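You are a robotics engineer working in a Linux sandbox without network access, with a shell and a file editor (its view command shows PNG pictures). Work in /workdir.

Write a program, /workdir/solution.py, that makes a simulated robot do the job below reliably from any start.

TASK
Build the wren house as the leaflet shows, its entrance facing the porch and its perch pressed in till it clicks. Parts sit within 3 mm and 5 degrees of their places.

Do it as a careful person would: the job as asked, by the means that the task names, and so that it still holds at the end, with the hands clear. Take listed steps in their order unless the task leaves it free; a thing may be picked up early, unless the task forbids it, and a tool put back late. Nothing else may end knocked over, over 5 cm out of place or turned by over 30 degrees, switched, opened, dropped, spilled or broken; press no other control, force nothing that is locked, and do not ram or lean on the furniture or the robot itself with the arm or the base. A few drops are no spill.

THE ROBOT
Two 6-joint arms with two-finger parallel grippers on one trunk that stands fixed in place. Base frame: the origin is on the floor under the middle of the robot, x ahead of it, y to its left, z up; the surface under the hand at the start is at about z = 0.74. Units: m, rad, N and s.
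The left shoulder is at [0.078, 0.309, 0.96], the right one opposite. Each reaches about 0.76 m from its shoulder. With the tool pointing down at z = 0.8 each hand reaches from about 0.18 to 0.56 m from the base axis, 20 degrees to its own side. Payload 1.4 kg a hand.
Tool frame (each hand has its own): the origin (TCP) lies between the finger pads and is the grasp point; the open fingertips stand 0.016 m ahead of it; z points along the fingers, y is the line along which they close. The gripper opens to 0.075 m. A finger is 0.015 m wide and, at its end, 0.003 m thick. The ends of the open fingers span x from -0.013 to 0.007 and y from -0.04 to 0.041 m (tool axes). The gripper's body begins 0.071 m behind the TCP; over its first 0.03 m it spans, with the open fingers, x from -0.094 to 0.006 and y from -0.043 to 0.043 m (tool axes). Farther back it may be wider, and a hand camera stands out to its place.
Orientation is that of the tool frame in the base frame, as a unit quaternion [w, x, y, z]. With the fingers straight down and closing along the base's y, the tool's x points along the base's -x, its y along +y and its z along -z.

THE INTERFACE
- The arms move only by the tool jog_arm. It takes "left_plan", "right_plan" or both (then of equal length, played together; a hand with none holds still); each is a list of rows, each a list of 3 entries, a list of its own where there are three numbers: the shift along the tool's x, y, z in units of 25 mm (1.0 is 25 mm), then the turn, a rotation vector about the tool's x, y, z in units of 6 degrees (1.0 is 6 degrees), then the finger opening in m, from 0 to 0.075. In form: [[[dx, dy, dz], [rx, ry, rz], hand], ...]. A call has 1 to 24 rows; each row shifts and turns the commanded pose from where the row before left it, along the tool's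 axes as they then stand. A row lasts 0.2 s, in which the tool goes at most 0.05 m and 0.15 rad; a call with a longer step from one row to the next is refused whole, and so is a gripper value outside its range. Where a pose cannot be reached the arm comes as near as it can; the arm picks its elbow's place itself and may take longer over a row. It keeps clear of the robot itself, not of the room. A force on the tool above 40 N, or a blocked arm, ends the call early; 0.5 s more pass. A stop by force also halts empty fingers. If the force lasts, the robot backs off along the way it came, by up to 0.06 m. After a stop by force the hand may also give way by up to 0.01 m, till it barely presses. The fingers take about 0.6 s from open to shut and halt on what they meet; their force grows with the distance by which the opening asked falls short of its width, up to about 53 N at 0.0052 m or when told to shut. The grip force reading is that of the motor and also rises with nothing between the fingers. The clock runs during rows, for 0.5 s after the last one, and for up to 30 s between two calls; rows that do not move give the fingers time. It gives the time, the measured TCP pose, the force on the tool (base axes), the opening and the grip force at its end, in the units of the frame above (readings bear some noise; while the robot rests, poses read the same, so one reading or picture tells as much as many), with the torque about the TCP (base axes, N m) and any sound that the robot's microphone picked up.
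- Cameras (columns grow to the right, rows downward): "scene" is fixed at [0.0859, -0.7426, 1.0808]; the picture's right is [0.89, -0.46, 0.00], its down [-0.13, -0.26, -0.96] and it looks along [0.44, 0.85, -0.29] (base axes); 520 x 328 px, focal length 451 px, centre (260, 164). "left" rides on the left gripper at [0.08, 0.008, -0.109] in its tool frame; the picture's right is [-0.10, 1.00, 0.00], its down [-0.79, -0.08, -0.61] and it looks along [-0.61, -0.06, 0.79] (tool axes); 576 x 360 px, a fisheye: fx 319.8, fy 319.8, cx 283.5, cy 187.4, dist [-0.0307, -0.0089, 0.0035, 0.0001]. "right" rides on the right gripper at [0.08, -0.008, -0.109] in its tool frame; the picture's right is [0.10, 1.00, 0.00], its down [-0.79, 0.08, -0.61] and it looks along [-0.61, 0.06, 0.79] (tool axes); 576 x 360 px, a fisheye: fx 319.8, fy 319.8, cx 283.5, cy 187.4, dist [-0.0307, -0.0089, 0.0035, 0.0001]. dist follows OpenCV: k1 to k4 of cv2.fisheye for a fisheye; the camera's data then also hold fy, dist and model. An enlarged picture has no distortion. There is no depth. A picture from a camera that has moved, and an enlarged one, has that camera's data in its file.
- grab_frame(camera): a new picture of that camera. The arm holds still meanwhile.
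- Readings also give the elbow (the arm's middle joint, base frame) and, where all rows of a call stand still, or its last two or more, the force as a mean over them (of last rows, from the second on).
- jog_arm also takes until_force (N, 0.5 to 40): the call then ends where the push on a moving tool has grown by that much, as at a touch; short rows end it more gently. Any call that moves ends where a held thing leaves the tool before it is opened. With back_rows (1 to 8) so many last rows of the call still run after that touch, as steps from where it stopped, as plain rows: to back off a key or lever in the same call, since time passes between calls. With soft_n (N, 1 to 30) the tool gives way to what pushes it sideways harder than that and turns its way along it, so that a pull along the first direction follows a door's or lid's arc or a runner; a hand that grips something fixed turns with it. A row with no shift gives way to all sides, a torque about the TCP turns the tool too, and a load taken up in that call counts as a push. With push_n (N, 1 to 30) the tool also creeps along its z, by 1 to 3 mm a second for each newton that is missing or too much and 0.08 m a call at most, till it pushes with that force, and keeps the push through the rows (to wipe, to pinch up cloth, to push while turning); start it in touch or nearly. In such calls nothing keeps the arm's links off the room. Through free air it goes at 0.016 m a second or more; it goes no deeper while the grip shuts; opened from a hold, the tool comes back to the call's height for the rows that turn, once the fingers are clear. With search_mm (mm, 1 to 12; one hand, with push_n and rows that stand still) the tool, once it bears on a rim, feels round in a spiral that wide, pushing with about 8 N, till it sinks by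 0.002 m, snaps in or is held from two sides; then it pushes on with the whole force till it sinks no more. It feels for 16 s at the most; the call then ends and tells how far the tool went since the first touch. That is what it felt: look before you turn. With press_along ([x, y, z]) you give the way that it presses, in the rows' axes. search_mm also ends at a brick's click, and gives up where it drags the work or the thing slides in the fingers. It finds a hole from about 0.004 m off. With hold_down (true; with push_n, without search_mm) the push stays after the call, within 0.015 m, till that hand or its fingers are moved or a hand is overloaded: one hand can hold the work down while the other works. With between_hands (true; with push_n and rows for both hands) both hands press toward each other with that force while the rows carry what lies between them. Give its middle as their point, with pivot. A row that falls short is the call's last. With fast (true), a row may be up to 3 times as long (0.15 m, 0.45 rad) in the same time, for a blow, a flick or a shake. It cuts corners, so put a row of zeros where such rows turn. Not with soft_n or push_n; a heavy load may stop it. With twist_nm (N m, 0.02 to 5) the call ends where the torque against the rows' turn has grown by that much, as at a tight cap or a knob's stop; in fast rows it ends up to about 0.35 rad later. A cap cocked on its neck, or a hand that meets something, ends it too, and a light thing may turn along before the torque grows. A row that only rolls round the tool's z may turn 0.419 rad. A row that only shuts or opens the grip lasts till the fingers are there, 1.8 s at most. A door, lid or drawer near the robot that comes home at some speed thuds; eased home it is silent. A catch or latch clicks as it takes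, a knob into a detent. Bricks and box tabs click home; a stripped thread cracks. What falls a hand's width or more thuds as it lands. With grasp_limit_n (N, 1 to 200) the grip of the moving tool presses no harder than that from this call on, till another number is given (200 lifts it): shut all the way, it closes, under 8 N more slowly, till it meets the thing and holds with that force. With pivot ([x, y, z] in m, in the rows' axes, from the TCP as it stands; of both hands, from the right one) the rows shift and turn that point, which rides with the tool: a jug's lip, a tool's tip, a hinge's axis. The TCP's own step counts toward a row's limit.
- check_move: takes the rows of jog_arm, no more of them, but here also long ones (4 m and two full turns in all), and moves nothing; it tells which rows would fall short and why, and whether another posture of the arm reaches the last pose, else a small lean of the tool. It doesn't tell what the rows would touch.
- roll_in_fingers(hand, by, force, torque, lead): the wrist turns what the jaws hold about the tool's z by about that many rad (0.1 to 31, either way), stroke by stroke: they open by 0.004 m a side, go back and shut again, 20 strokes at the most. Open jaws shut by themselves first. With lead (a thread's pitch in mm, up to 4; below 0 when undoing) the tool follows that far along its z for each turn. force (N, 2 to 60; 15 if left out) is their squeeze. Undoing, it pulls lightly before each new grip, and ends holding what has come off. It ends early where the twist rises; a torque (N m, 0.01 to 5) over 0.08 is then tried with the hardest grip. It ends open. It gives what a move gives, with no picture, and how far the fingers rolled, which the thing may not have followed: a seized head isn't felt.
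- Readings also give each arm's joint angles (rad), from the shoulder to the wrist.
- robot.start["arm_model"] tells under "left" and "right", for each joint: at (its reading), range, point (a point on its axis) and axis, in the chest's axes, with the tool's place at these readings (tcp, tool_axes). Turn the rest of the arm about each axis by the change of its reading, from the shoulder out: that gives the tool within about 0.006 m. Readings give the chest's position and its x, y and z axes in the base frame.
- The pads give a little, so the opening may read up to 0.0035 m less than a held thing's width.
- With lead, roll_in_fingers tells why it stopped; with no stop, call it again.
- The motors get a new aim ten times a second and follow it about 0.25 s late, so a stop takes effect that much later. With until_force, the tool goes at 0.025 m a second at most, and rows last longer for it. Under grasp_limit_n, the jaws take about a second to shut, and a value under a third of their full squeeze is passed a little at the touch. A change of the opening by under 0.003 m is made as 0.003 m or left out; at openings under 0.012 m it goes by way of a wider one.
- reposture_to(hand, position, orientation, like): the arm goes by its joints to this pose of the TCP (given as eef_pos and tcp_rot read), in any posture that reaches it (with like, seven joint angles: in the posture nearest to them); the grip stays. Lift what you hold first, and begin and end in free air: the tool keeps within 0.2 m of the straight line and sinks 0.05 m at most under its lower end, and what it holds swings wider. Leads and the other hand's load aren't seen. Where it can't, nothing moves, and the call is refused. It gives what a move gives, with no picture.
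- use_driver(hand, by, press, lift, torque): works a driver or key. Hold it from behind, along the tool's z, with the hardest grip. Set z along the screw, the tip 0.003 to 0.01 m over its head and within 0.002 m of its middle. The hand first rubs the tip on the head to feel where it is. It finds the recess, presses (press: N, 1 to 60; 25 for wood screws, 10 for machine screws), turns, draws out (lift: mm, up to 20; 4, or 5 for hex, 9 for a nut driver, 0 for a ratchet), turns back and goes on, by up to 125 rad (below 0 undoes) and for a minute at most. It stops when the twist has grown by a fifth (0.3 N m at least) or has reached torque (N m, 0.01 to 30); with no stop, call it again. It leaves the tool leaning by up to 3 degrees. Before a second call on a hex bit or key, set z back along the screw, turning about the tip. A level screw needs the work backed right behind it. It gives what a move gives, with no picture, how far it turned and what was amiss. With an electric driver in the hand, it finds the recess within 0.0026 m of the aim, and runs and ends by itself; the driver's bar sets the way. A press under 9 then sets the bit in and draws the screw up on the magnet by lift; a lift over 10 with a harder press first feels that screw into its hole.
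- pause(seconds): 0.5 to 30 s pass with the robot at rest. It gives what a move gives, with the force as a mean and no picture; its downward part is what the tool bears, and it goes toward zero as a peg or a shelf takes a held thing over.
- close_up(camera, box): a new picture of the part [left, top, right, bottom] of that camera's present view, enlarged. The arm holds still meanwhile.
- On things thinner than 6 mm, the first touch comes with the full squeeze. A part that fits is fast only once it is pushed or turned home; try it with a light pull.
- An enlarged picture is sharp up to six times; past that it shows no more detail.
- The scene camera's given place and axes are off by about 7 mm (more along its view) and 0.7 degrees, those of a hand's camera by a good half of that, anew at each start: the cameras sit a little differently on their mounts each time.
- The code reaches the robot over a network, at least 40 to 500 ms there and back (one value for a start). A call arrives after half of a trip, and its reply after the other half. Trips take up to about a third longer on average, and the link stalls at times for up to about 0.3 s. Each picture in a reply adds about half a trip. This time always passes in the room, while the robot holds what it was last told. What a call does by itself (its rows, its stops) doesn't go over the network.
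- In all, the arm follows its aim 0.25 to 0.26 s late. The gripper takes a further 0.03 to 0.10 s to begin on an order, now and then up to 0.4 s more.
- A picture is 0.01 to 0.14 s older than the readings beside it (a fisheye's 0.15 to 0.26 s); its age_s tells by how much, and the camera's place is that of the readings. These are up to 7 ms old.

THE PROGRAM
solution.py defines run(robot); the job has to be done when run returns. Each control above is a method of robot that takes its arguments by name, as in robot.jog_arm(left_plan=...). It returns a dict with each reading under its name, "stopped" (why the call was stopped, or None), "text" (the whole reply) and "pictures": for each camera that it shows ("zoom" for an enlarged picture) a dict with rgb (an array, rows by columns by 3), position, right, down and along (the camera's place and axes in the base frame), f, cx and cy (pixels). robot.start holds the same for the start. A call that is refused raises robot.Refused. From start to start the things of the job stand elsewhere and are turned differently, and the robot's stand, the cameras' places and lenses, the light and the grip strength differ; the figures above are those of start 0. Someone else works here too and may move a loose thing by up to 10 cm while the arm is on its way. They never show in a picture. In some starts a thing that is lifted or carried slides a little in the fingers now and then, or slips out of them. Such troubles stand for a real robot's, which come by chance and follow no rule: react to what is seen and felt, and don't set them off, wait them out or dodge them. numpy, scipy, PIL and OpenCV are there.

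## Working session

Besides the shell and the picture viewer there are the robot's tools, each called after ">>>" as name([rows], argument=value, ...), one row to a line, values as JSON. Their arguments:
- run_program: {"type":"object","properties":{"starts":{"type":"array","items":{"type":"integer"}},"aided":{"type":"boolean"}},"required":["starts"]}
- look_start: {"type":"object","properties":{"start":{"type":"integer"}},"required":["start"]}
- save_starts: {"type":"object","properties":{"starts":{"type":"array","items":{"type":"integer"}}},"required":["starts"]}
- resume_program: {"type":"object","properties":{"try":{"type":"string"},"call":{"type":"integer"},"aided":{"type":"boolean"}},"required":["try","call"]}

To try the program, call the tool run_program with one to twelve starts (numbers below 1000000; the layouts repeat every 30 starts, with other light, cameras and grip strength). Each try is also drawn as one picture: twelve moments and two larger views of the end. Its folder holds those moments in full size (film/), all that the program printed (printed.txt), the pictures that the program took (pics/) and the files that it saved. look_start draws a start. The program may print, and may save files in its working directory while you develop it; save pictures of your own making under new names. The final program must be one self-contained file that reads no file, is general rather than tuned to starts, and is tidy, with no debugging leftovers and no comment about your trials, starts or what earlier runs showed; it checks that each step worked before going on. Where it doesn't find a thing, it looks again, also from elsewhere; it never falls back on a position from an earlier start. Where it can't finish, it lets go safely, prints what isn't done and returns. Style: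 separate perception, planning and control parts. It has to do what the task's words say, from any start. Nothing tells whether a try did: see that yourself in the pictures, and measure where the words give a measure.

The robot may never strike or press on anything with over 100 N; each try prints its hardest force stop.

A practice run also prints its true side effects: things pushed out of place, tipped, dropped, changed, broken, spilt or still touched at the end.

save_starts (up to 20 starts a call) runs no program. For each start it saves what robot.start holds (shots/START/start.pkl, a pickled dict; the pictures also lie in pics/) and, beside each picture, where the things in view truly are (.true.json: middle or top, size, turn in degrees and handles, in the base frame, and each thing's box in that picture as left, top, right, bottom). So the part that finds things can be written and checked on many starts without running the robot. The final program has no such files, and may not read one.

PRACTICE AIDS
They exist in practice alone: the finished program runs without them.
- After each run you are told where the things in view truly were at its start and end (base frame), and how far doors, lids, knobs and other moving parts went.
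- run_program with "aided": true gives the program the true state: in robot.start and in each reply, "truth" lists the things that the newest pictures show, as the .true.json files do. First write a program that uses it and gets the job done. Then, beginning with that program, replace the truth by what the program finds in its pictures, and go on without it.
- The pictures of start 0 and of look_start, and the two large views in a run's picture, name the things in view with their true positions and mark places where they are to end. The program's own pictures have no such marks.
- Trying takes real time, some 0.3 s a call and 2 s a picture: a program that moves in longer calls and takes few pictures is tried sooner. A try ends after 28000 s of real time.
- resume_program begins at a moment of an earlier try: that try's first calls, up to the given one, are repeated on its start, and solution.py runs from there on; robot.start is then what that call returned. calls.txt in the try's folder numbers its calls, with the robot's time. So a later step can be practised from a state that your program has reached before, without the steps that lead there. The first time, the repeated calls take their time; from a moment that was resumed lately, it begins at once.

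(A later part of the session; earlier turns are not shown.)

View /tmp/top.png

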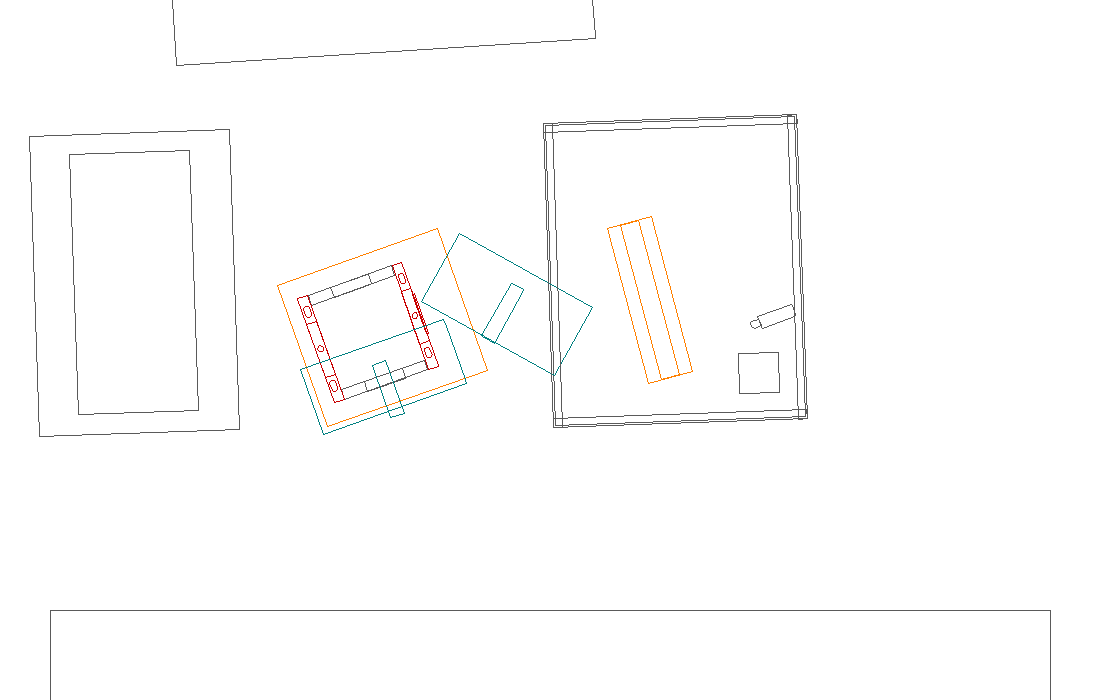

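```bash
cd /workdir/src; cat c_vision.py; cat build.py
```

```text
from b_parts import *

# ======================================================================================================================
# Perception: finding the models in pictures
# ======================================================================================================================

# Colours, as lines with a width in the plane (log R/G, log B/G), once the bench top has been balanced to BENCH_HUE
BENCH_HUE = np.array([-0.17, -0.19])
HUES = {"orange": ((0.45, -0.36), (0.74, -0.80), 0.085), "red": ((0.80, -0.07), (1.40, -0.30), 0.13),
        "cream": ((0.03, -0.17), (0.14, -0.33), 0.06), "teal": ((-0.50, -0.02), (-1.30, -0.05), 0.10),
        "wood": ((0.22, -0.36), (0.50, -0.78), 0.065), "grey": ((0.0, 0.03), (0.15, -0.11), 0.06)}

# What overexposure or sheen makes of them: the line's far end, its width, and the brightness at which that begins
GLARES = {"cream": ((-0.03, 0.0), 0.06, 200), "wood": ((0.05, -0.3), 0.065, 200), "red": ((0.55, -0.05), 0.13, 200),
          "teal": ((-0.2, -0.02), 0.05, 55)}


def hue_of(rgb):
    logs = np.log(rgb + 6.0)
    return logs[..., [0, 2]] - logs[..., 1:2]


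def colour_cast(pictures):
    """How far the colour of the green bench top lies off its usual one in these pictures."""
    rgb = np.vstack([cv2.blur(p["rgb"].astype(np.float32), (3, 3))[::2, ::2].reshape(-1, 3) for p in pictures])
    hue = hue_of(rgb[rgb.max(1) > 45])
    a, b = hue.T
    green = (a < -0.03) & (a > -0.45) & (a + b < -0.24) & (a + b > -0.48)
    return np.median(hue[green], axis=0) - BENCH_HUE if green.sum() > 500 else np.zeros(2)


def camera_of(picture):
    axes = np.array([picture["right"], picture["down"], picture["along"]]).T
    return pose(Rotation.from_matrix(axes).as_matrix(), picture["position"])


class View:
    """One picture of a hand's camera, taken at the joint angles q with the fingers gap apart.

    camera and tool are the poses of these two in the base frame, as far as they are known.
    """

    def __init__(self, picture, cast, hand, q, gap):
        self.rgb = picture["rgb"].astype(np.float32)
        self.size = np.array(self.rgb.shape[1::-1])
        self.f = np.array([picture["f"], picture.get("fy", picture["f"])], float)
        self.dist = picture["dist"] if picture.get("model") == "fisheye" else None
        self.centre = np.array([picture["cx"], picture["cy"]], float) - 0.5
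        self.hue = hue_of(cv2.GaussianBlur(self.rgb, (0, 0), 0.8)) - np.float32(cast)
        slopes = gaussian_filter1d(cv2.blur(self.rgb, (1, 3))[::8], 0.8, axis=1, order=1)
        self.grain = np.median(np.linalg.norm(slopes, axis=2))
        self.hand, self.q, self.fingers = hand, q, hand_shape(round(gap, 4))
        self.camera, self.tool, self._maps = SAME, None, {}

    def own_hand(self):
        return [] if self.tool is None else [(self.fingers, self.tool)]

    def _bend(self, angle):
        k, a2 = self.dist, angle * angle
        return angle * (1 + a2 * (k[0] + a2 * (k[1] + a2 * (k[2] + a2 * k[3]))))

    def project(self, P):
        """The pixels of points given in the camera's frame."""
        if self.dist is None:
            return P[..., :2] / np.maximum(P[..., 2:], 1e-3) * self.f + self.centre
        r = np.hypot(P[..., 0], P[..., 1]) + 1e-9
        return P[..., :2] * (self._bend(np.minimum(np.arctan2(r, P[..., 2]), 1.5)) / r)[..., None] * self.f + self.centre

    def rays(self, pixels):
        m = (np.asarray(pixels, float) - self.centre) / self.f
        if self.dist is None:
            return unit(np.c_[m, np.ones(len(m))])
        r = np.linalg.norm(m, axis=1, keepdims=True) + 1e-12
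        angle = r.copy()
        for _ in range(6):
            angle += r - self._bend(angle)
        return np.c_[m / r * np.sin(angle), np.cos(angle)]

    def inside(self, pixels, margin=3):
        return ((pixels > margin) & (pixels < self.size - 1 - margin)).all(-1)

    def _near_hues(self, a, b, width):
        d = np.subtract(b, a, dtype=np.float32)
        u, v = self.hue[..., 0] - np.float32(a[0]), self.hue[..., 1] - np.float32(a[1])
        s = np.clip((u * d[0] + v * d[1]) / (d @ d), 0, 1)
        return np.exp(-((u - s * d[0]) ** 2 + (v - s * d[1]) ** 2) / np.float32(2 * width ** 2))

    def likeness(self, colour):
        """For each pixel, from 0 to 1, how well it has that colour. The dowel is of wood, and orange in the shade."""
        if colour == "dowel" and colour not in self._maps:
            shade = np.clip(1.8 - self.rgb.max(2) / 80, 0, 0.7)
            self._maps[colour] = np.maximum(self.likeness("wood"), shade * self.likeness("orange"))
        if colour not in self._maps:
            light, dark, width = HUES[colour]
            self._maps[colour] = self._near_hues(light, dark, width)
            if colour in GLARES:
                pale, width, bright = GLARES[colour]
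                glare = np.clip((self.rgb.max(2) - bright) / 20, 0, 1) * self._near_hues(light, pale, width)
                self._maps[colour] = np.maximum(self._maps[colour], glare)
        return self._maps[colour]

    def covered(self, bodies):
        """A picture that is 1 where these bodies, a list of (shape, pose), appear."""
        rows, columns = np.mgrid[0.5:self.size[1]:2, 0.5:self.size[0]:2]
        if "rays" not in self._maps:
            self._maps["rays"] = self.rays(np.c_[columns.ravel(), rows.ravel()])
        mask = hidden(2 * self._maps["rays"], placed(bodies, inv(self.camera)), 0).reshape(rows.shape).astype(np.float32)
        return cv2.dilate(cv2.resize(mask, self.rgb.shape[1::-1], interpolation=cv2.INTER_NEAREST), np.ones((5, 5)))

    def filling(self, shape, T, masked):
        """How much of where a shape at T would appear has its colour, outside of a mask."""
        inside = cv2.erode(self.covered([(shape, T)]), np.ones((7, 7))) * (1 - self.covered(self.own_hand()))
        return (inside * (self.likeness(shape.main_colour) > 0.3) * (1 - masked)).sum() / (inside.sum() + 1)

    def shows(self, points, bodies):
        """Which of these points lie well inside the picture, and behind none of the bodies."""
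        P = apply(inv(self.camera), points)
        return self.inside(self.project(P), 20) & ~hidden(P, placed(bodies + self.own_hand(), inv(self.camera)))


def sample(image, pixels):
    return cv2.remap(image, pixels.astype(np.float32), None, cv2.INTER_LINEAR, borderMode=cv2.BORDER_REPLICATE)


def hidden(P, bodies, slack=0.0008):
    """Which of the points P lie behind one of the bodies, all in the camera's frame."""
    reach = np.linalg.norm(P, axis=1)
    rays = P / reach[:, None]
    out = np.zeros(len(P), bool)
    for shape, T in bodies:
        middle = apply(T, shape.middle)
        near = np.flatnonzero(~out & (middle @ middle - (rays @ middle) ** 2 < shape.radius ** 2))
        if not len(near):
            continue
        eye, local = -T[:3, 3] @ T[:3, :3], rays[near] @ T[:3, :3]
        for planes in shape.solids:
            rate = local @ planes[:, :3].T
            rate[np.abs(rate) < 1e-9] = 1e-9
            t = -(planes[:, :3] @ eye + planes[:, 3]) / rate
            enter = np.where(rate < 0, t, 0.0).max(1)
            leave = np.minimum(np.where(rate > 0, t, np.inf).min(1), reach[near])
            out[near[leave - enter > slack]] = True
    return out


def placed(group, T):
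    return [(shape, T @ S) for shape, S in group]


class Outline:
    """The edge points of a group, a list of (shape, pose), that a view should show when the group stands at T."""

    def __init__(self, view, group, T, others=(), whole=False):
        self.view, self.to_camera = view, inv(view.camera)
        T = self.to_camera @ T
        bodies, rows = placed(group, T), []
        for (shape, S), (_, W) in zip(group, bodies):
            sight = unit(-W[:3, 3] @ W[:3, :3] - shape.points)
            f1, f2 = (shape.n1 * sight).sum(1), (shape.n2 * sight).sum(1)
            front, back = np.maximum(f1, f2), np.minimum(f1, f2)
            crease = (shape.kind == SHARP) & (back > 0)
            keep = np.where(shape.kind == RIM, f1 > 0.25, (front > 0) & ((back <= 0) | (crease & (back > 0.1))))
            outward = np.where(shape.kind[:, None] == RIM, shape.n2, shape.n1 + shape.n2)
            rows.append(np.c_[apply(S, shape.points), shape.along @ S[:3, :3].T, outward @ S[:3, :3].T,
                              shape.kind, crease, shape.colour][keep])
        rows = np.vstack(rows)
        P = apply(T, rows[:, :3])
        keep = (P[:, 2] > 0.02) & (whole | view.inside(view.project(P)))
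        keep[keep] = ~hidden(P[keep], bodies + placed([*others, *([] if whole else view.own_hand())], self.to_camera))
        rays = unit(P) @ T[:3, :3]
        across = np.cross(rays, rows[:, 3:6])
        keep &= np.linalg.norm(across, axis=1) > 0.2
        rows, P, across = rows[keep], P[keep], unit(across[keep])
        self.points, self.pixels = rows[:, :3], view.project(P)
        self.across = across * np.where((across * rows[:, 6:9]).sum(1) < 0, -1, 1)[:, None]
        step, out = (view.project(P + 1e-4 * v @ T[:3, :3].T) - self.pixels for v in (rows[:, 3:6], self.across))
        normal = unit(step[:, ::-1] * [1, -1] + 1e-12)
        self.normal = normal * np.where((out * normal).sum(1) < 0, -1, 1)[:, None]
        self.per_mm = view.f[0] * MM / np.linalg.norm(P, axis=1)
        self.rim, self.crease, self.colour = rows[:, 9] == RIM, rows[:, 10] > 0, rows[:, 11].astype(int)

    def __len__(self):
        return len(self.points)

    def likeness(self, pixels, rows=slice(None)):
        """How well the pixels, a row of them for each point, have that point's colour."""
        out = np.zeros(pixels.shape[:2], np.float32)
        for colour in np.unique(self.colour[rows]):
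            mine = self.colour[rows] == colour
            out[mine] = sample(self.view.likeness(COLOURS[colour]), pixels[mine])
        return out

    def silhouette(self, count):
        """The indices of about so many points on the outer contour."""
        rows = np.flatnonzero(~self.crease & ~self.rim)
        return rows[::max(1, len(rows) // count)]

    def find_edges(self, reach):
        """Finds, across each point, the three likeliest edges: their offsets in pixels and their merits."""
        pad = 7
        s = np.arange(-2 * reach - pad, 2 * reach + pad + 1) * 0.5
        line = self.pixels[:, None] + s[None, :, None] * self.normal[:, None]
        side = self.normal[:, None, ::-1] * [1, -1]
        rgb = sum(sample(self.view.rgb, line + k * side) for k in (-1.0, 0.0, 1.0)) / 3
        slope = np.linalg.norm(gaussian_filter1d(rgb, 1.4, axis=1, order=1), axis=2) * 2
        strength = np.maximum(slope - 2 * self.view.grain, 0) / (gaussian_filter1d(rgb.max(2), 6, axis=1) + 25)
        self.lit = rgb[:, len(s) // 2 - 4].max(1) > 32
        like = self.likeness(line)
        inner = np.maximum(np.roll(like, 4, 1), np.roll(like, 7, 1))
        outer = np.minimum(np.roll(like, -4, 1), np.roll(like, -7, 1))
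        self.wrong_colour = self.lit & (inner[:, len(s) // 2] < 0.3)
        fits = np.where(self.crease[:, None], 0.6 * np.minimum(inner, outer),
                        inner * np.where(self.rim[:, None], 1.0, 1 - 0.75 * outer))
        merit = fits * strength / (strength + 0.04) * (strength > 0.005)
        before, after = np.roll(slope, 1, 1), np.roll(slope, -1, 1)
        merit[(slope < before) | (slope <= after) | ~self.view.inside(line, 1)] = 0
        merit[:, :pad] = merit[:, -pad:] = 0
        offsets = s + 0.25 * (before - after) / np.minimum(before - 2 * slope + after, -1e-6)
        best = np.argsort(-merit, axis=1)[:, :3]
        self.merit = np.take_along_axis(merit, best, 1)
        self.offsets = np.where(self.merit > 0.02, np.take_along_axis(offsets, best, 1), 1e3)

    def match(self, T, scale):
        """Misses against the best edges, in units of their scatter, and their weights; their slopes by a twist of T
        and by the usual swelling of a contour in a picture."""
        T = self.to_camera @ T
        P = apply(T, self.points)
        pixels = self.view.project(P)
        scatter = np.maximum(scale, np.hypot(0.9, 0.3 * self.per_mm))[:, None]
        slopes = np.stack([((self.view.project(P + 1e-5 * axis) - pixels) * self.normal).sum(1) / 1e-5
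                           for axis in T[:3, :3].T], 1) / scatter
        misses = (self.offsets - ((pixels - self.pixels) * self.normal).sum(1)[:, None]) / scatter
        weights = self.merit / (1 + misses ** 2) ** 2
        pick = np.argmax(weights, 1)[:, None]
        swelling = ~self.crease * np.hypot(0.35, 0.15 * self.per_mm) / scatter[:, 0]
        return (np.take_along_axis(misses, pick, 1)[:, 0], np.take_along_axis(weights, pick, 1)[:, 0],
                np.c_[slopes, np.cross(self.points, slopes), swelling])

    def promise(self):
        """About the information that a fit of this outline would give."""
        J = np.c_[self.across / MM, np.cross(self.points, self.across) / MM, 0.25 * ~self.crease]
        return without_swelling(J.T * np.where(self.crease, 0.2, 1.0) @ J)[:6, :6]


def without_swelling(normal):
    """Takes the unknown swelling, the seventh unknown, out of normal equations."""
    return normal - np.outer(normal[:, 6], normal[6]) / (normal[6, 6] + 1)


class Fit:
    """The pose near a guess at which the edges of a group lie best on those in the views.

    share is the part of its visible contour that was found, and count the number of points; detail weighs all the
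    points, inner edges included. information and pull are the curvature and the slope of the evidence, by a twist.
    """

    TRUST = 0.4

    def __init__(self, views, group, guess, covariance, others=(), reach=14, prior=None):
        prior, stiffness = guess if prior is None else prior, np.linalg.inv(covariance)
        self.pose, self.outlines, self.count, self.share, self.detail = guess, [], 0, 0.0, 0.0
        self.information, self.pull = np.zeros((6, 6)), np.zeros(6)
        for reach in [r for r in (24, 14, 7) if r <= reach] + [4, 3]:
            self.outlines = [o for o in (Outline(view, group, self.pose, others) for view in views) if len(o)]
            if not self.outlines:
                return
            for outline in self.outlines:
                outline.find_edges(reach)
            for scale in np.geomspace(0.7, 0.3, 4) * reach:
                self._weigh(scale)
                strain = stiffness @ twist_of(inv(prior) @ self.pose)
                self.pose = self.pose @ twist(np.linalg.solve(self.information + stiffness, self.pull - strain))
        miss, weight = self._weigh(0)
        found = (np.abs(miss) < 1.3) & (weight > 0.03)
        crease, rim, lit, wrong = np.hstack([(o.crease, o.rim, o.lit, o.wrong_colour) for o in self.outlines])
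        contour = ~crease & (found | lit)
        self.count, self.share = int(found[contour].sum()), float(found[contour].sum() / max(1, contour.sum()))
        self.detail = float((1 + rim) @ np.where(found, 1, -0.3 - 1.2 * wrong))

    def _weigh(self, scale):
        miss, weight, J = (np.concatenate(x) for x in zip(*(o.match(self.pose, scale) for o in self.outlines)))
        normal = without_swelling(J.T * weight * self.TRUST @ np.c_[J, miss])
        self.information, self.pull = normal[:6, :6], normal[:6, 7]
        return miss, weight

    @property
    def merit(self):
        """Grows with the points found and falls with those missed."""
        return self.count * (1 - 1.5 * (1 / max(self.share, 0.01) - 1))


def align_by_colour(view, group, T, degrees, others=()):
    """Turns a group about the camera, by up to so many degrees, till its contour has its colour just inside."""
    outline = Outline(view, group, T, others)
    rows = outline.silhouette(250)
    if len(rows) < 20:
        return T
    rays = unit(apply(outline.to_camera @ T, outline.points[rows]))
    middle = unit(rays.mean(0))
    u = unit(np.cross(middle, [0, 1, 0]))
    grid = np.radians(np.linspace(-degrees, degrees, 29))
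    turns = np.array([a * u + b * np.cross(middle, u) for a in grid for b in grid])
    pixels = view.project(rays[:, None] + np.cross(turns[None], rays[:, None]))
    depth = (grid[1] - grid[0]) * view.f[0] * outline.normal[rows, None]
    score = sum(outline.likeness(pixels - k * depth, rows) - outline.likeness(pixels + k * depth, rows) for k in (0.8, 1.6))
    score = (score * view.inside(pixels)).mean(0) - 0.1 * (turns ** 2).sum(1) / grid[-1] ** 2
    return view.camera @ pose(rot(turns[np.argmax(score)])) @ outline.to_camera @ T


def coloured_spots(view, colour, height, step, masked):
    """The cells of a level grid at that height which the view shows in this colour, outside of a mask."""
    mask = (view.likeness(colour) > 0.45) & (masked + view.covered(view.own_hand()) == 0)
    rows, columns = np.nonzero(cv2.dilate(cv2.erode(mask.astype(np.uint8), np.ones((5, 5))), np.ones((13, 13))))
    rays = view.rays(np.c_[columns, rows]) @ view.camera[:3, :3].T
    reach = (height - view.camera[2, 3]) / np.minimum(rays[:, 2], -1e-6)
    spots = (view.camera[:3, 3] + reach[:, None] * rays)[(reach > 0) & (reach < 0.62)]
    spots = spots[(spots[:, 0] > 0.13) & (spots[:, 0] < 0.9) & (np.abs(spots[:, 1]) < 0.7), :2]
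    return np.unique(np.round(spots / step), axis=0) * step


def rate_poses(views, group, rest, spots, headings, step, known):
    """(score, pose) of likely poses of a group that lies as rest does, with rest's origin at one of the spots.

    A pose is judged by the colours just inside and just outside of its contour, but where the known bodies are.
    """
    open_parts = [1 - view.covered(known + view.own_hand()) for view in views]
    tiles = np.floor(spots / max(0.13, 12 * step))
    rated = []
    for tile in np.unique(tiles, axis=0):
        mine = np.c_[spots, np.zeros(len(spots))][(tiles == tile).all(1)]
        middle = mine.mean(0)
        for heading in headings:
            T = pose(None, middle) @ turn("z", heading) @ rest
            score = np.zeros(len(mine))
            for view, open_part in zip(views, open_parts):
                outline = Outline(view, group, T, whole=True)
                rows = outline.silhouette(45)
                if len(rows) < 10:
                    continue
                moves = (mine - middle) @ outline.to_camera[:3, :3].T
                inner, outer = (view.project(apply(outline.to_camera @ T, outline.points[rows] + k * step *
                                                   outline.across[rows])[:, None] + moves) for k in (-1.1, 1.1))
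                seen = view.inside(inner) * view.inside(outer) * sample(open_part, inner) * sample(open_part, outer)
                score += (seen * (outline.likeness(inner, rows) - outline.likeness(outer, rows) - 0.25)).mean(0)
            rated += [(score[k], pose(None, mine[k] - middle) @ T) for k in np.argsort(-score)[:2]]
    return rated


def likeliest(rated, step, count):
    """So many of the rated poses, none of them close to a better one."""
    best = []
    for score, T in sorted(rated, key=lambda row: -row[0]):
        if score > 0.06 and len(best) < count and all(max(apart(T, other)[0] * MM / step / 3, apart(T, other)[1] / 25) > 1
                                                      for other in best):
            best.append(T)
    return best
"""Joins the modules into one file: python build.py OUT [dev]"""
import glob, re, sys
parts=[re.sub(r'^from [a-z]_\w+ import \*\n','',open(f).read(),flags=re.M).strip('\n') for f in sorted(glob.glob('/workdir/src/[a-z]_*.py'))]
text='\n\n\n'.join(parts)+'\n'
if 'dev' in sys.argv[2:]: text+='\n\nimport sys; sys.path.insert(0,"/workdir/dev"); import hooks; run = hooks.wrap(globals())\n'
open(sys.argv[1],'w').write(text); print(text.count('\n'),'lines')
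```

```bash
cd /workdir/src; python build.py /tmp/plain.py; python - <<'EOF'
import ast,re,collections
s=open('/tmp/plain.py').read(); t=ast.parse(s)
words=collections.Counter(re.findall(r'\w+',s))
names=set()
for n in ast.walk(t):
    if isinstance(n,(ast.FunctionDef,ast.ClassDef)): names.add(n.name)
    if isinstance(n,ast.Name) and isinstance(n.ctx,ast.Store): names.add(n.id)
    if isinstance(n,ast.Attribute) and isinstance(n.ctx,ast.Store): names.add(n.attr)
    if isinstance(n,ast.alias): names.add(n.asname or n.name)
print([n for n in names if words[n]<2])
for f in ast.walk(t):
    if isinstance(f,ast.FunctionDef):
        st={n.id for n in ast.walk(f) if isinstance(n,ast.Name) and isinstance(n.ctx,ast.Store)}|{a.arg for a in f.args.args}
        ld={n.id for n in ast.walk(f) if isinstance(n,ast.Name) and isinstance(n.ctx,ast.Load)}
        u=st-ld-{'_','self'}
        if u: print(f.name,u)
attrs={n.attr for n in ast.walk(t) if isinstance(n,ast.Attribute) and isinstance(n.ctx,ast.Store)}-{n.attr for n in ast.walk(t) if isinstance(n,ast.Attribute) and isinstance(n.ctx,ast.Load)}
print(attrs)
L=[len(l) for l in s.split('\n')]; print([(k,sum(x>k for x in L)) for k in (120,125,130,135,140)])
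EOF
grep -n '.\{131,\}' [a-h]_*.py | cut -c1-200
```

```text
2784 lines
['run', '__len__']
set()
[(120, 66), (125, 31), (130, 17), (135, 7), (140, 2)]
d_scene.py:246:        sockets += [(self.rack, slot) for shape, slot in RACK_SLOTS if shape is thing.shape and not any(slot is T for T in filled)]
d_scene.py:274:        return self.bodies(thing) + [(hand_shape(round(self.gap[other], 3)), tool), (WRIST, tool), (FOREARM, pose(axes[1], joints[2]))]
d_scene.py:347:                spots = spots[cdist(spots, [near.local[:2, 3] for near in (thing, self.tray) if near.local is not None]).min(1) < 0.25]
d_scene.py:384:        return fit if view.shows(top, self.bodies(thing)).all() and light.min() > 0.4 * np.median(light) and fit.share > 0.5 else None
e_reach.py:186:        rows.append((rim @ tool, rim @ entry, 8, opening, Grips.RESCUE + (slant + abs(yaw) / 2 + abs(y) / 6) / 15 + heading % 180 / 90))
e_reach.py:221:    for x, y, headings, width in ((-65.25, 0, across, 19.5), (65.25, 0, across, 19.5), (0, 62.75, along, 14.5), (0, -77.75, along, 44.5)):
f_plan.py:49:        return apply(inv(self.scene.where(self.scene.house) @ aside @ self.seat) @ self.scene.where(self.part), self.leads) - self.leads
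f_plan.py:139:        strays = coloured_spots(view, self.thing.shape.main_colour, TRAY_TOP * MM, 0.01, view.covered(self.scene.lookalikes(self.thing)))
f_plan.py:208:            least = np.min([least, clearance(skin, 0, bodies), clearance(apply(inv(carried), small), 0, [(load.shape, SAME)])], axis=0)
f_plan.py:220:        centres, radii = self.spheres(other, (self.scene.tool(other) if tool is None else tool)[None], gap or self.scene.gap[other])
f_plan.py:294:            if np.linalg.norm((T - socket)[:3, 3]) < 0.025 and T[:3, :3] @ WAYS[thing.shape][0] @ socket[:3, :3] @ WAYS[thing.shape][0] > 0.9:
f_plan.py:372:        table = np.array([[min((take + put[:, None]).min(), take.min() + put.min() + DETOUR, 99) for put in puts] for take in takes])
f_plan.py:495:        costs = self.backing_costs(hand, self.scene.where(self.scene.house), self.scene.bodies(), self.other_arm(OTHER[hand], tool))
f_plan.py:519:                steps.setdefault(shape, []).append((tools[keep], hovers[keep], let_go(grips.widths[index[keep]]), getting[..., index[keep]]))
f_plan.py:536:            total += np.min([sum(costs[k] for costs, k in zip(table, order)) for order in permutations(range(len(table)))], axis=0)
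g_control.py:85:            plans[hand + "_plan"] = [[(x[:3] / 0.025).tolist(), (x[3:] / np.radians(6)).tolist(), self.openings[hand]] for x in twists]
h_job.py:423:        mm, degrees = min((apart(scene.where(scene.house) @ seat @ like, scene.where(part)) for like in LIKE_TURNS[part.shape]), key=sum)
```

```bash
cd /workdir/src; cp -r . ../dev/src_049pre; grep -n '^.\{121,130\}$' [a-h]_*.py
```

```text
a_geometry.py:88:    return np.asarray(points, float) @ np.swapaxes(T[..., :3, :3], -1, -2) + (T[:3, 3] if T.ndim == 2 else T[..., None, :3, 3])
b_parts.py:175:    shape = Shape("perch", "dowel").rod((0, 0, 0), (1, 0, 0), [(-36, 4.8), (-35.5, 5.6), (-34.3, 6), (0, 6)], spacing=1.0)
b_parts.py:181:    shape, corners = Shape("tray", "grey").box(-125, 125, -150, 150, -9, 0), [(x, y, 0) for x, y in rect(-120, 120, -145, 145)]
b_parts.py:214:RACK = Shape("rack", "wood").prism(rect(-60, 60, -130, 130), -16, 0, "xyz", spacing=8).box(-100, 100, -150, 150, -25, -16).done()
b_parts.py:265:WAYS = {PLAIN: ((0, 0, -1), TAB, [(-28, 0, -TAB), (28, 0, -TAB)]), WALL: ((0, 0, -1), TAB, [(-20, 0, -TAB), (20, 0, -TAB)]),
c_vision.py:67:        return P[..., :2] * (self._bend(np.minimum(np.arctan2(r, P[..., 2]), 1.5)) / r)[..., None] * self.f + self.centre
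c_vision.py:107:        mask = hidden(2 * self._maps["rays"], placed(bodies, inv(self.camera)), 0).reshape(rows.shape).astype(np.float32)
c_vision.py:305:    score = sum(outline.likeness(pixels - k * depth, rows) - outline.likeness(pixels + k * depth, rows) for k in (0.8, 1.6))
c_vision.py:353:        if score > 0.06 and len(best) < count and all(max(apart(T, other)[0] * MM / step / 3, apart(T, other)[1] / 25) > 1
d_scene.py:164:        """The pose that a thing takes in a tool's frame as the fingers shut on it, from about the entry of that grip."""
d_scene.py:231:                tops = [c[:, 2].max() for c in thing.shape.corners if ((local > c.min(0)) & (local < c.max(0)))[:2].all()]
d_scene.py:251:        """The pose near T in which a thing would sit in a socket or lie squarely on what is under it, if there is one."""
d_scene.py:268:        return Fit(views, self.group(thing), guess, covariance, self.blinds(views[0].hand, thing), np.clip(2 * pixels, 7, 24))
d_scene.py:273:        tool, (_, joints, axes) = self.tool(other), self.arms[other].links(self.q[other] + self.bias(other, self.q[other]))
d_scene.py:280:        of_part, of_house = (np.linalg.inv(Outline(lens, self.group(thing), self.where(thing), self.blinds(hand, thing)).promise()
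d_scene.py:349:                headings = np.arange(0, 180 if thing.shape in (FLOOR, PANEL, BEAM) and abs(rest[2, 2]) > 0.99 else 360, 12)
d_scene.py:352:        fits = [self._fit([view], thing, T, level_doubt(T, (1.5 * step / MM, 1.5 * step / MM, 4 + tilt), (tilt, tilt, 8)))
d_scene.py:367:        ring = apply(fit.pose, RING + spin(1, np.arange(24) * np.pi / 12) @ np.array([17.5, 6 * np.sign(eye[1]), 0]) * MM)
d_scene.py:398:        """Looks for the tray or the leaflet round a spot, in views from several poses, none of which may show all of it."""
d_scene.py:403:        fits = [Fit(views, self.group(thing), G, level_doubt(G, (15, 15, 1), (0.3, 0.3, 5)), self.bodies(thing), reach=24)
e_reach.py:107:    rows += [(-44, 0, -125, 38, 0), (0, 0, -112, 12, 0), (25, 0, -112, 12, 0), (50, 0, -112, 13, 0), (82, 0, -112, 25, 0)]
e_reach.py:203:            rows += pinches(0, -z, tip, (90, -90), range(-45, 46, 15), width, min(width + 16, 75), Grips.RESCUE + cost + more,
e_reach.py:234:    tools = np.array([shift(0, 57, PERCH_HEIGHT) @ turn("z", swing) @ turn("x", 90 + slant) @ turn("z", roll) @ shift(z=-16)
f_plan.py:31:        return cls(hand, turned @ grips.tools[index], turned @ grips.entries[index], grips.widths[index], grips.openings[index])
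f_plan.py:172:        rows = self.start + random.random((300, 1)) * (end - self.start) + random.normal(size=(300, 3)) * [0.03, 0.04, 0.3]
f_plan.py:173:        way = shortest_way(np.vstack([self.start, end, rows[self.room(rows) > self.MARGIN + 0.002][:60]]), [1, 1, 0.1], self.free)
f_plan.py:264:            tools += [pose(rot(x[3:]) @ T[:3, :3], T[:3, 3] + x[:3]) for x, T in zip(scatter, self.random.choice(line, 400))]
f_plan.py:370:        loose = [part for part in scene.parts if part.shape is shape and part.on is not scene.house and not part.missing]
f_plan.py:373:        order = min(permutations(range(len(places)), len(loose)), key=lambda order: table[range(len(loose)), order].sum())
f_plan.py:403:        edges = ConvexHull(np.vstack([apply(thing.local, np.vstack(thing.shape.corners)) for thing in things])[:, :2]).equations
f_plan.py:420:        """Where a part that is held with this grip is best laid down to be taken anew, given its place_costs; or None."""
f_plan.py:438:        onward = (3 * np.stack([strains(arm, grips.tools, fit) for arm in HANDS], 1) + grips.costs + put[:, None]).min((1, 2, 3))
f_plan.py:474:                               other=self.other_arm(a.hand, T @ b.tool, b.opening)) for a, b in ((held, grip), (grip, held))]
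f_plan.py:510:            takes = [np.zeros((2, len(grips.costs))) if part.missing else self.take_costs(part, scene.house, *gone).min(1)
f_plan.py:517:                keep &= ((hand_centres(tools, 0.0)[..., 2] - HAND_RADII).min(1) > -0.018) & (grips.costs[index] < grips.RESCUE)
f_plan.py:523:        """For each pose of the floor, the cost of these steps; unless thorough, with no regard to what is in the way."""
f_plan.py:553:            near = self.site_costs((sites[rows] @ NEAR_SITES[:, None]).reshape(-1, 4, 4), steps, True).reshape(-1, len(rows))
f_plan.py:564:        """A grip on the floor, and the poses through which it slides the floor toward a site: all the way, if one can."""
f_plan.py:619:                costs = np.maximum(costs, [self.rate(hand, push @ tools, LIFT @ push @ tools, gap, bodies) for hand in HANDS])
f_plan.py:625:                options.append((costs.min() + 15 * length - np.log(choice + 1e-3), Grip(HANDS[arm], tool, tool, gap, gap), push))
g_control.py:80:        """One call, which takes the command of each hand named from the first of its joint angles through the others."""
g_control.py:90:        self._note(reply, {} if reply["stopped"] else {hand: np.diff(angles, axis=0) for hand, angles in commands.items()})
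g_control.py:144:            if miss() < tolerance * (1 + count ** 2 / 30) or (count and np.linalg.norm(self.reply[hand + "_force"]) > 6):
h_job.py:91:        """Measures the house and a part at it with the cameras of these hands. Gives those of the two that were seen."""
h_job.py:171:            return np.abs(apply(scene.tool(hand), FINGERTIPS) - apply(scene.where(thing) @ grip.entry, FINGERTIPS)).max()
h_job.py:404:        squeeze = Squeeze(self.control, {hand: (perch.local[:3, 3], axes[:, 1]), OTHER[hand]: (FINGERTIPS.mean(0), -axes[:, 1])})
h_job.py:422:        self.require(part, part in self.see_at_house(part, hands) or any(part in self.watch(hand, part) for hand in HANDS))
h_job.py:462:        """Takes both hands out of tight spots. A perch that is in its hole would drag the house along, so it is let go."""
h_job.py:494:            print(f"Not in place: {', '.join(shape.name for shape in self.left_to_do())}. Last setback: {self.setback}.")
```

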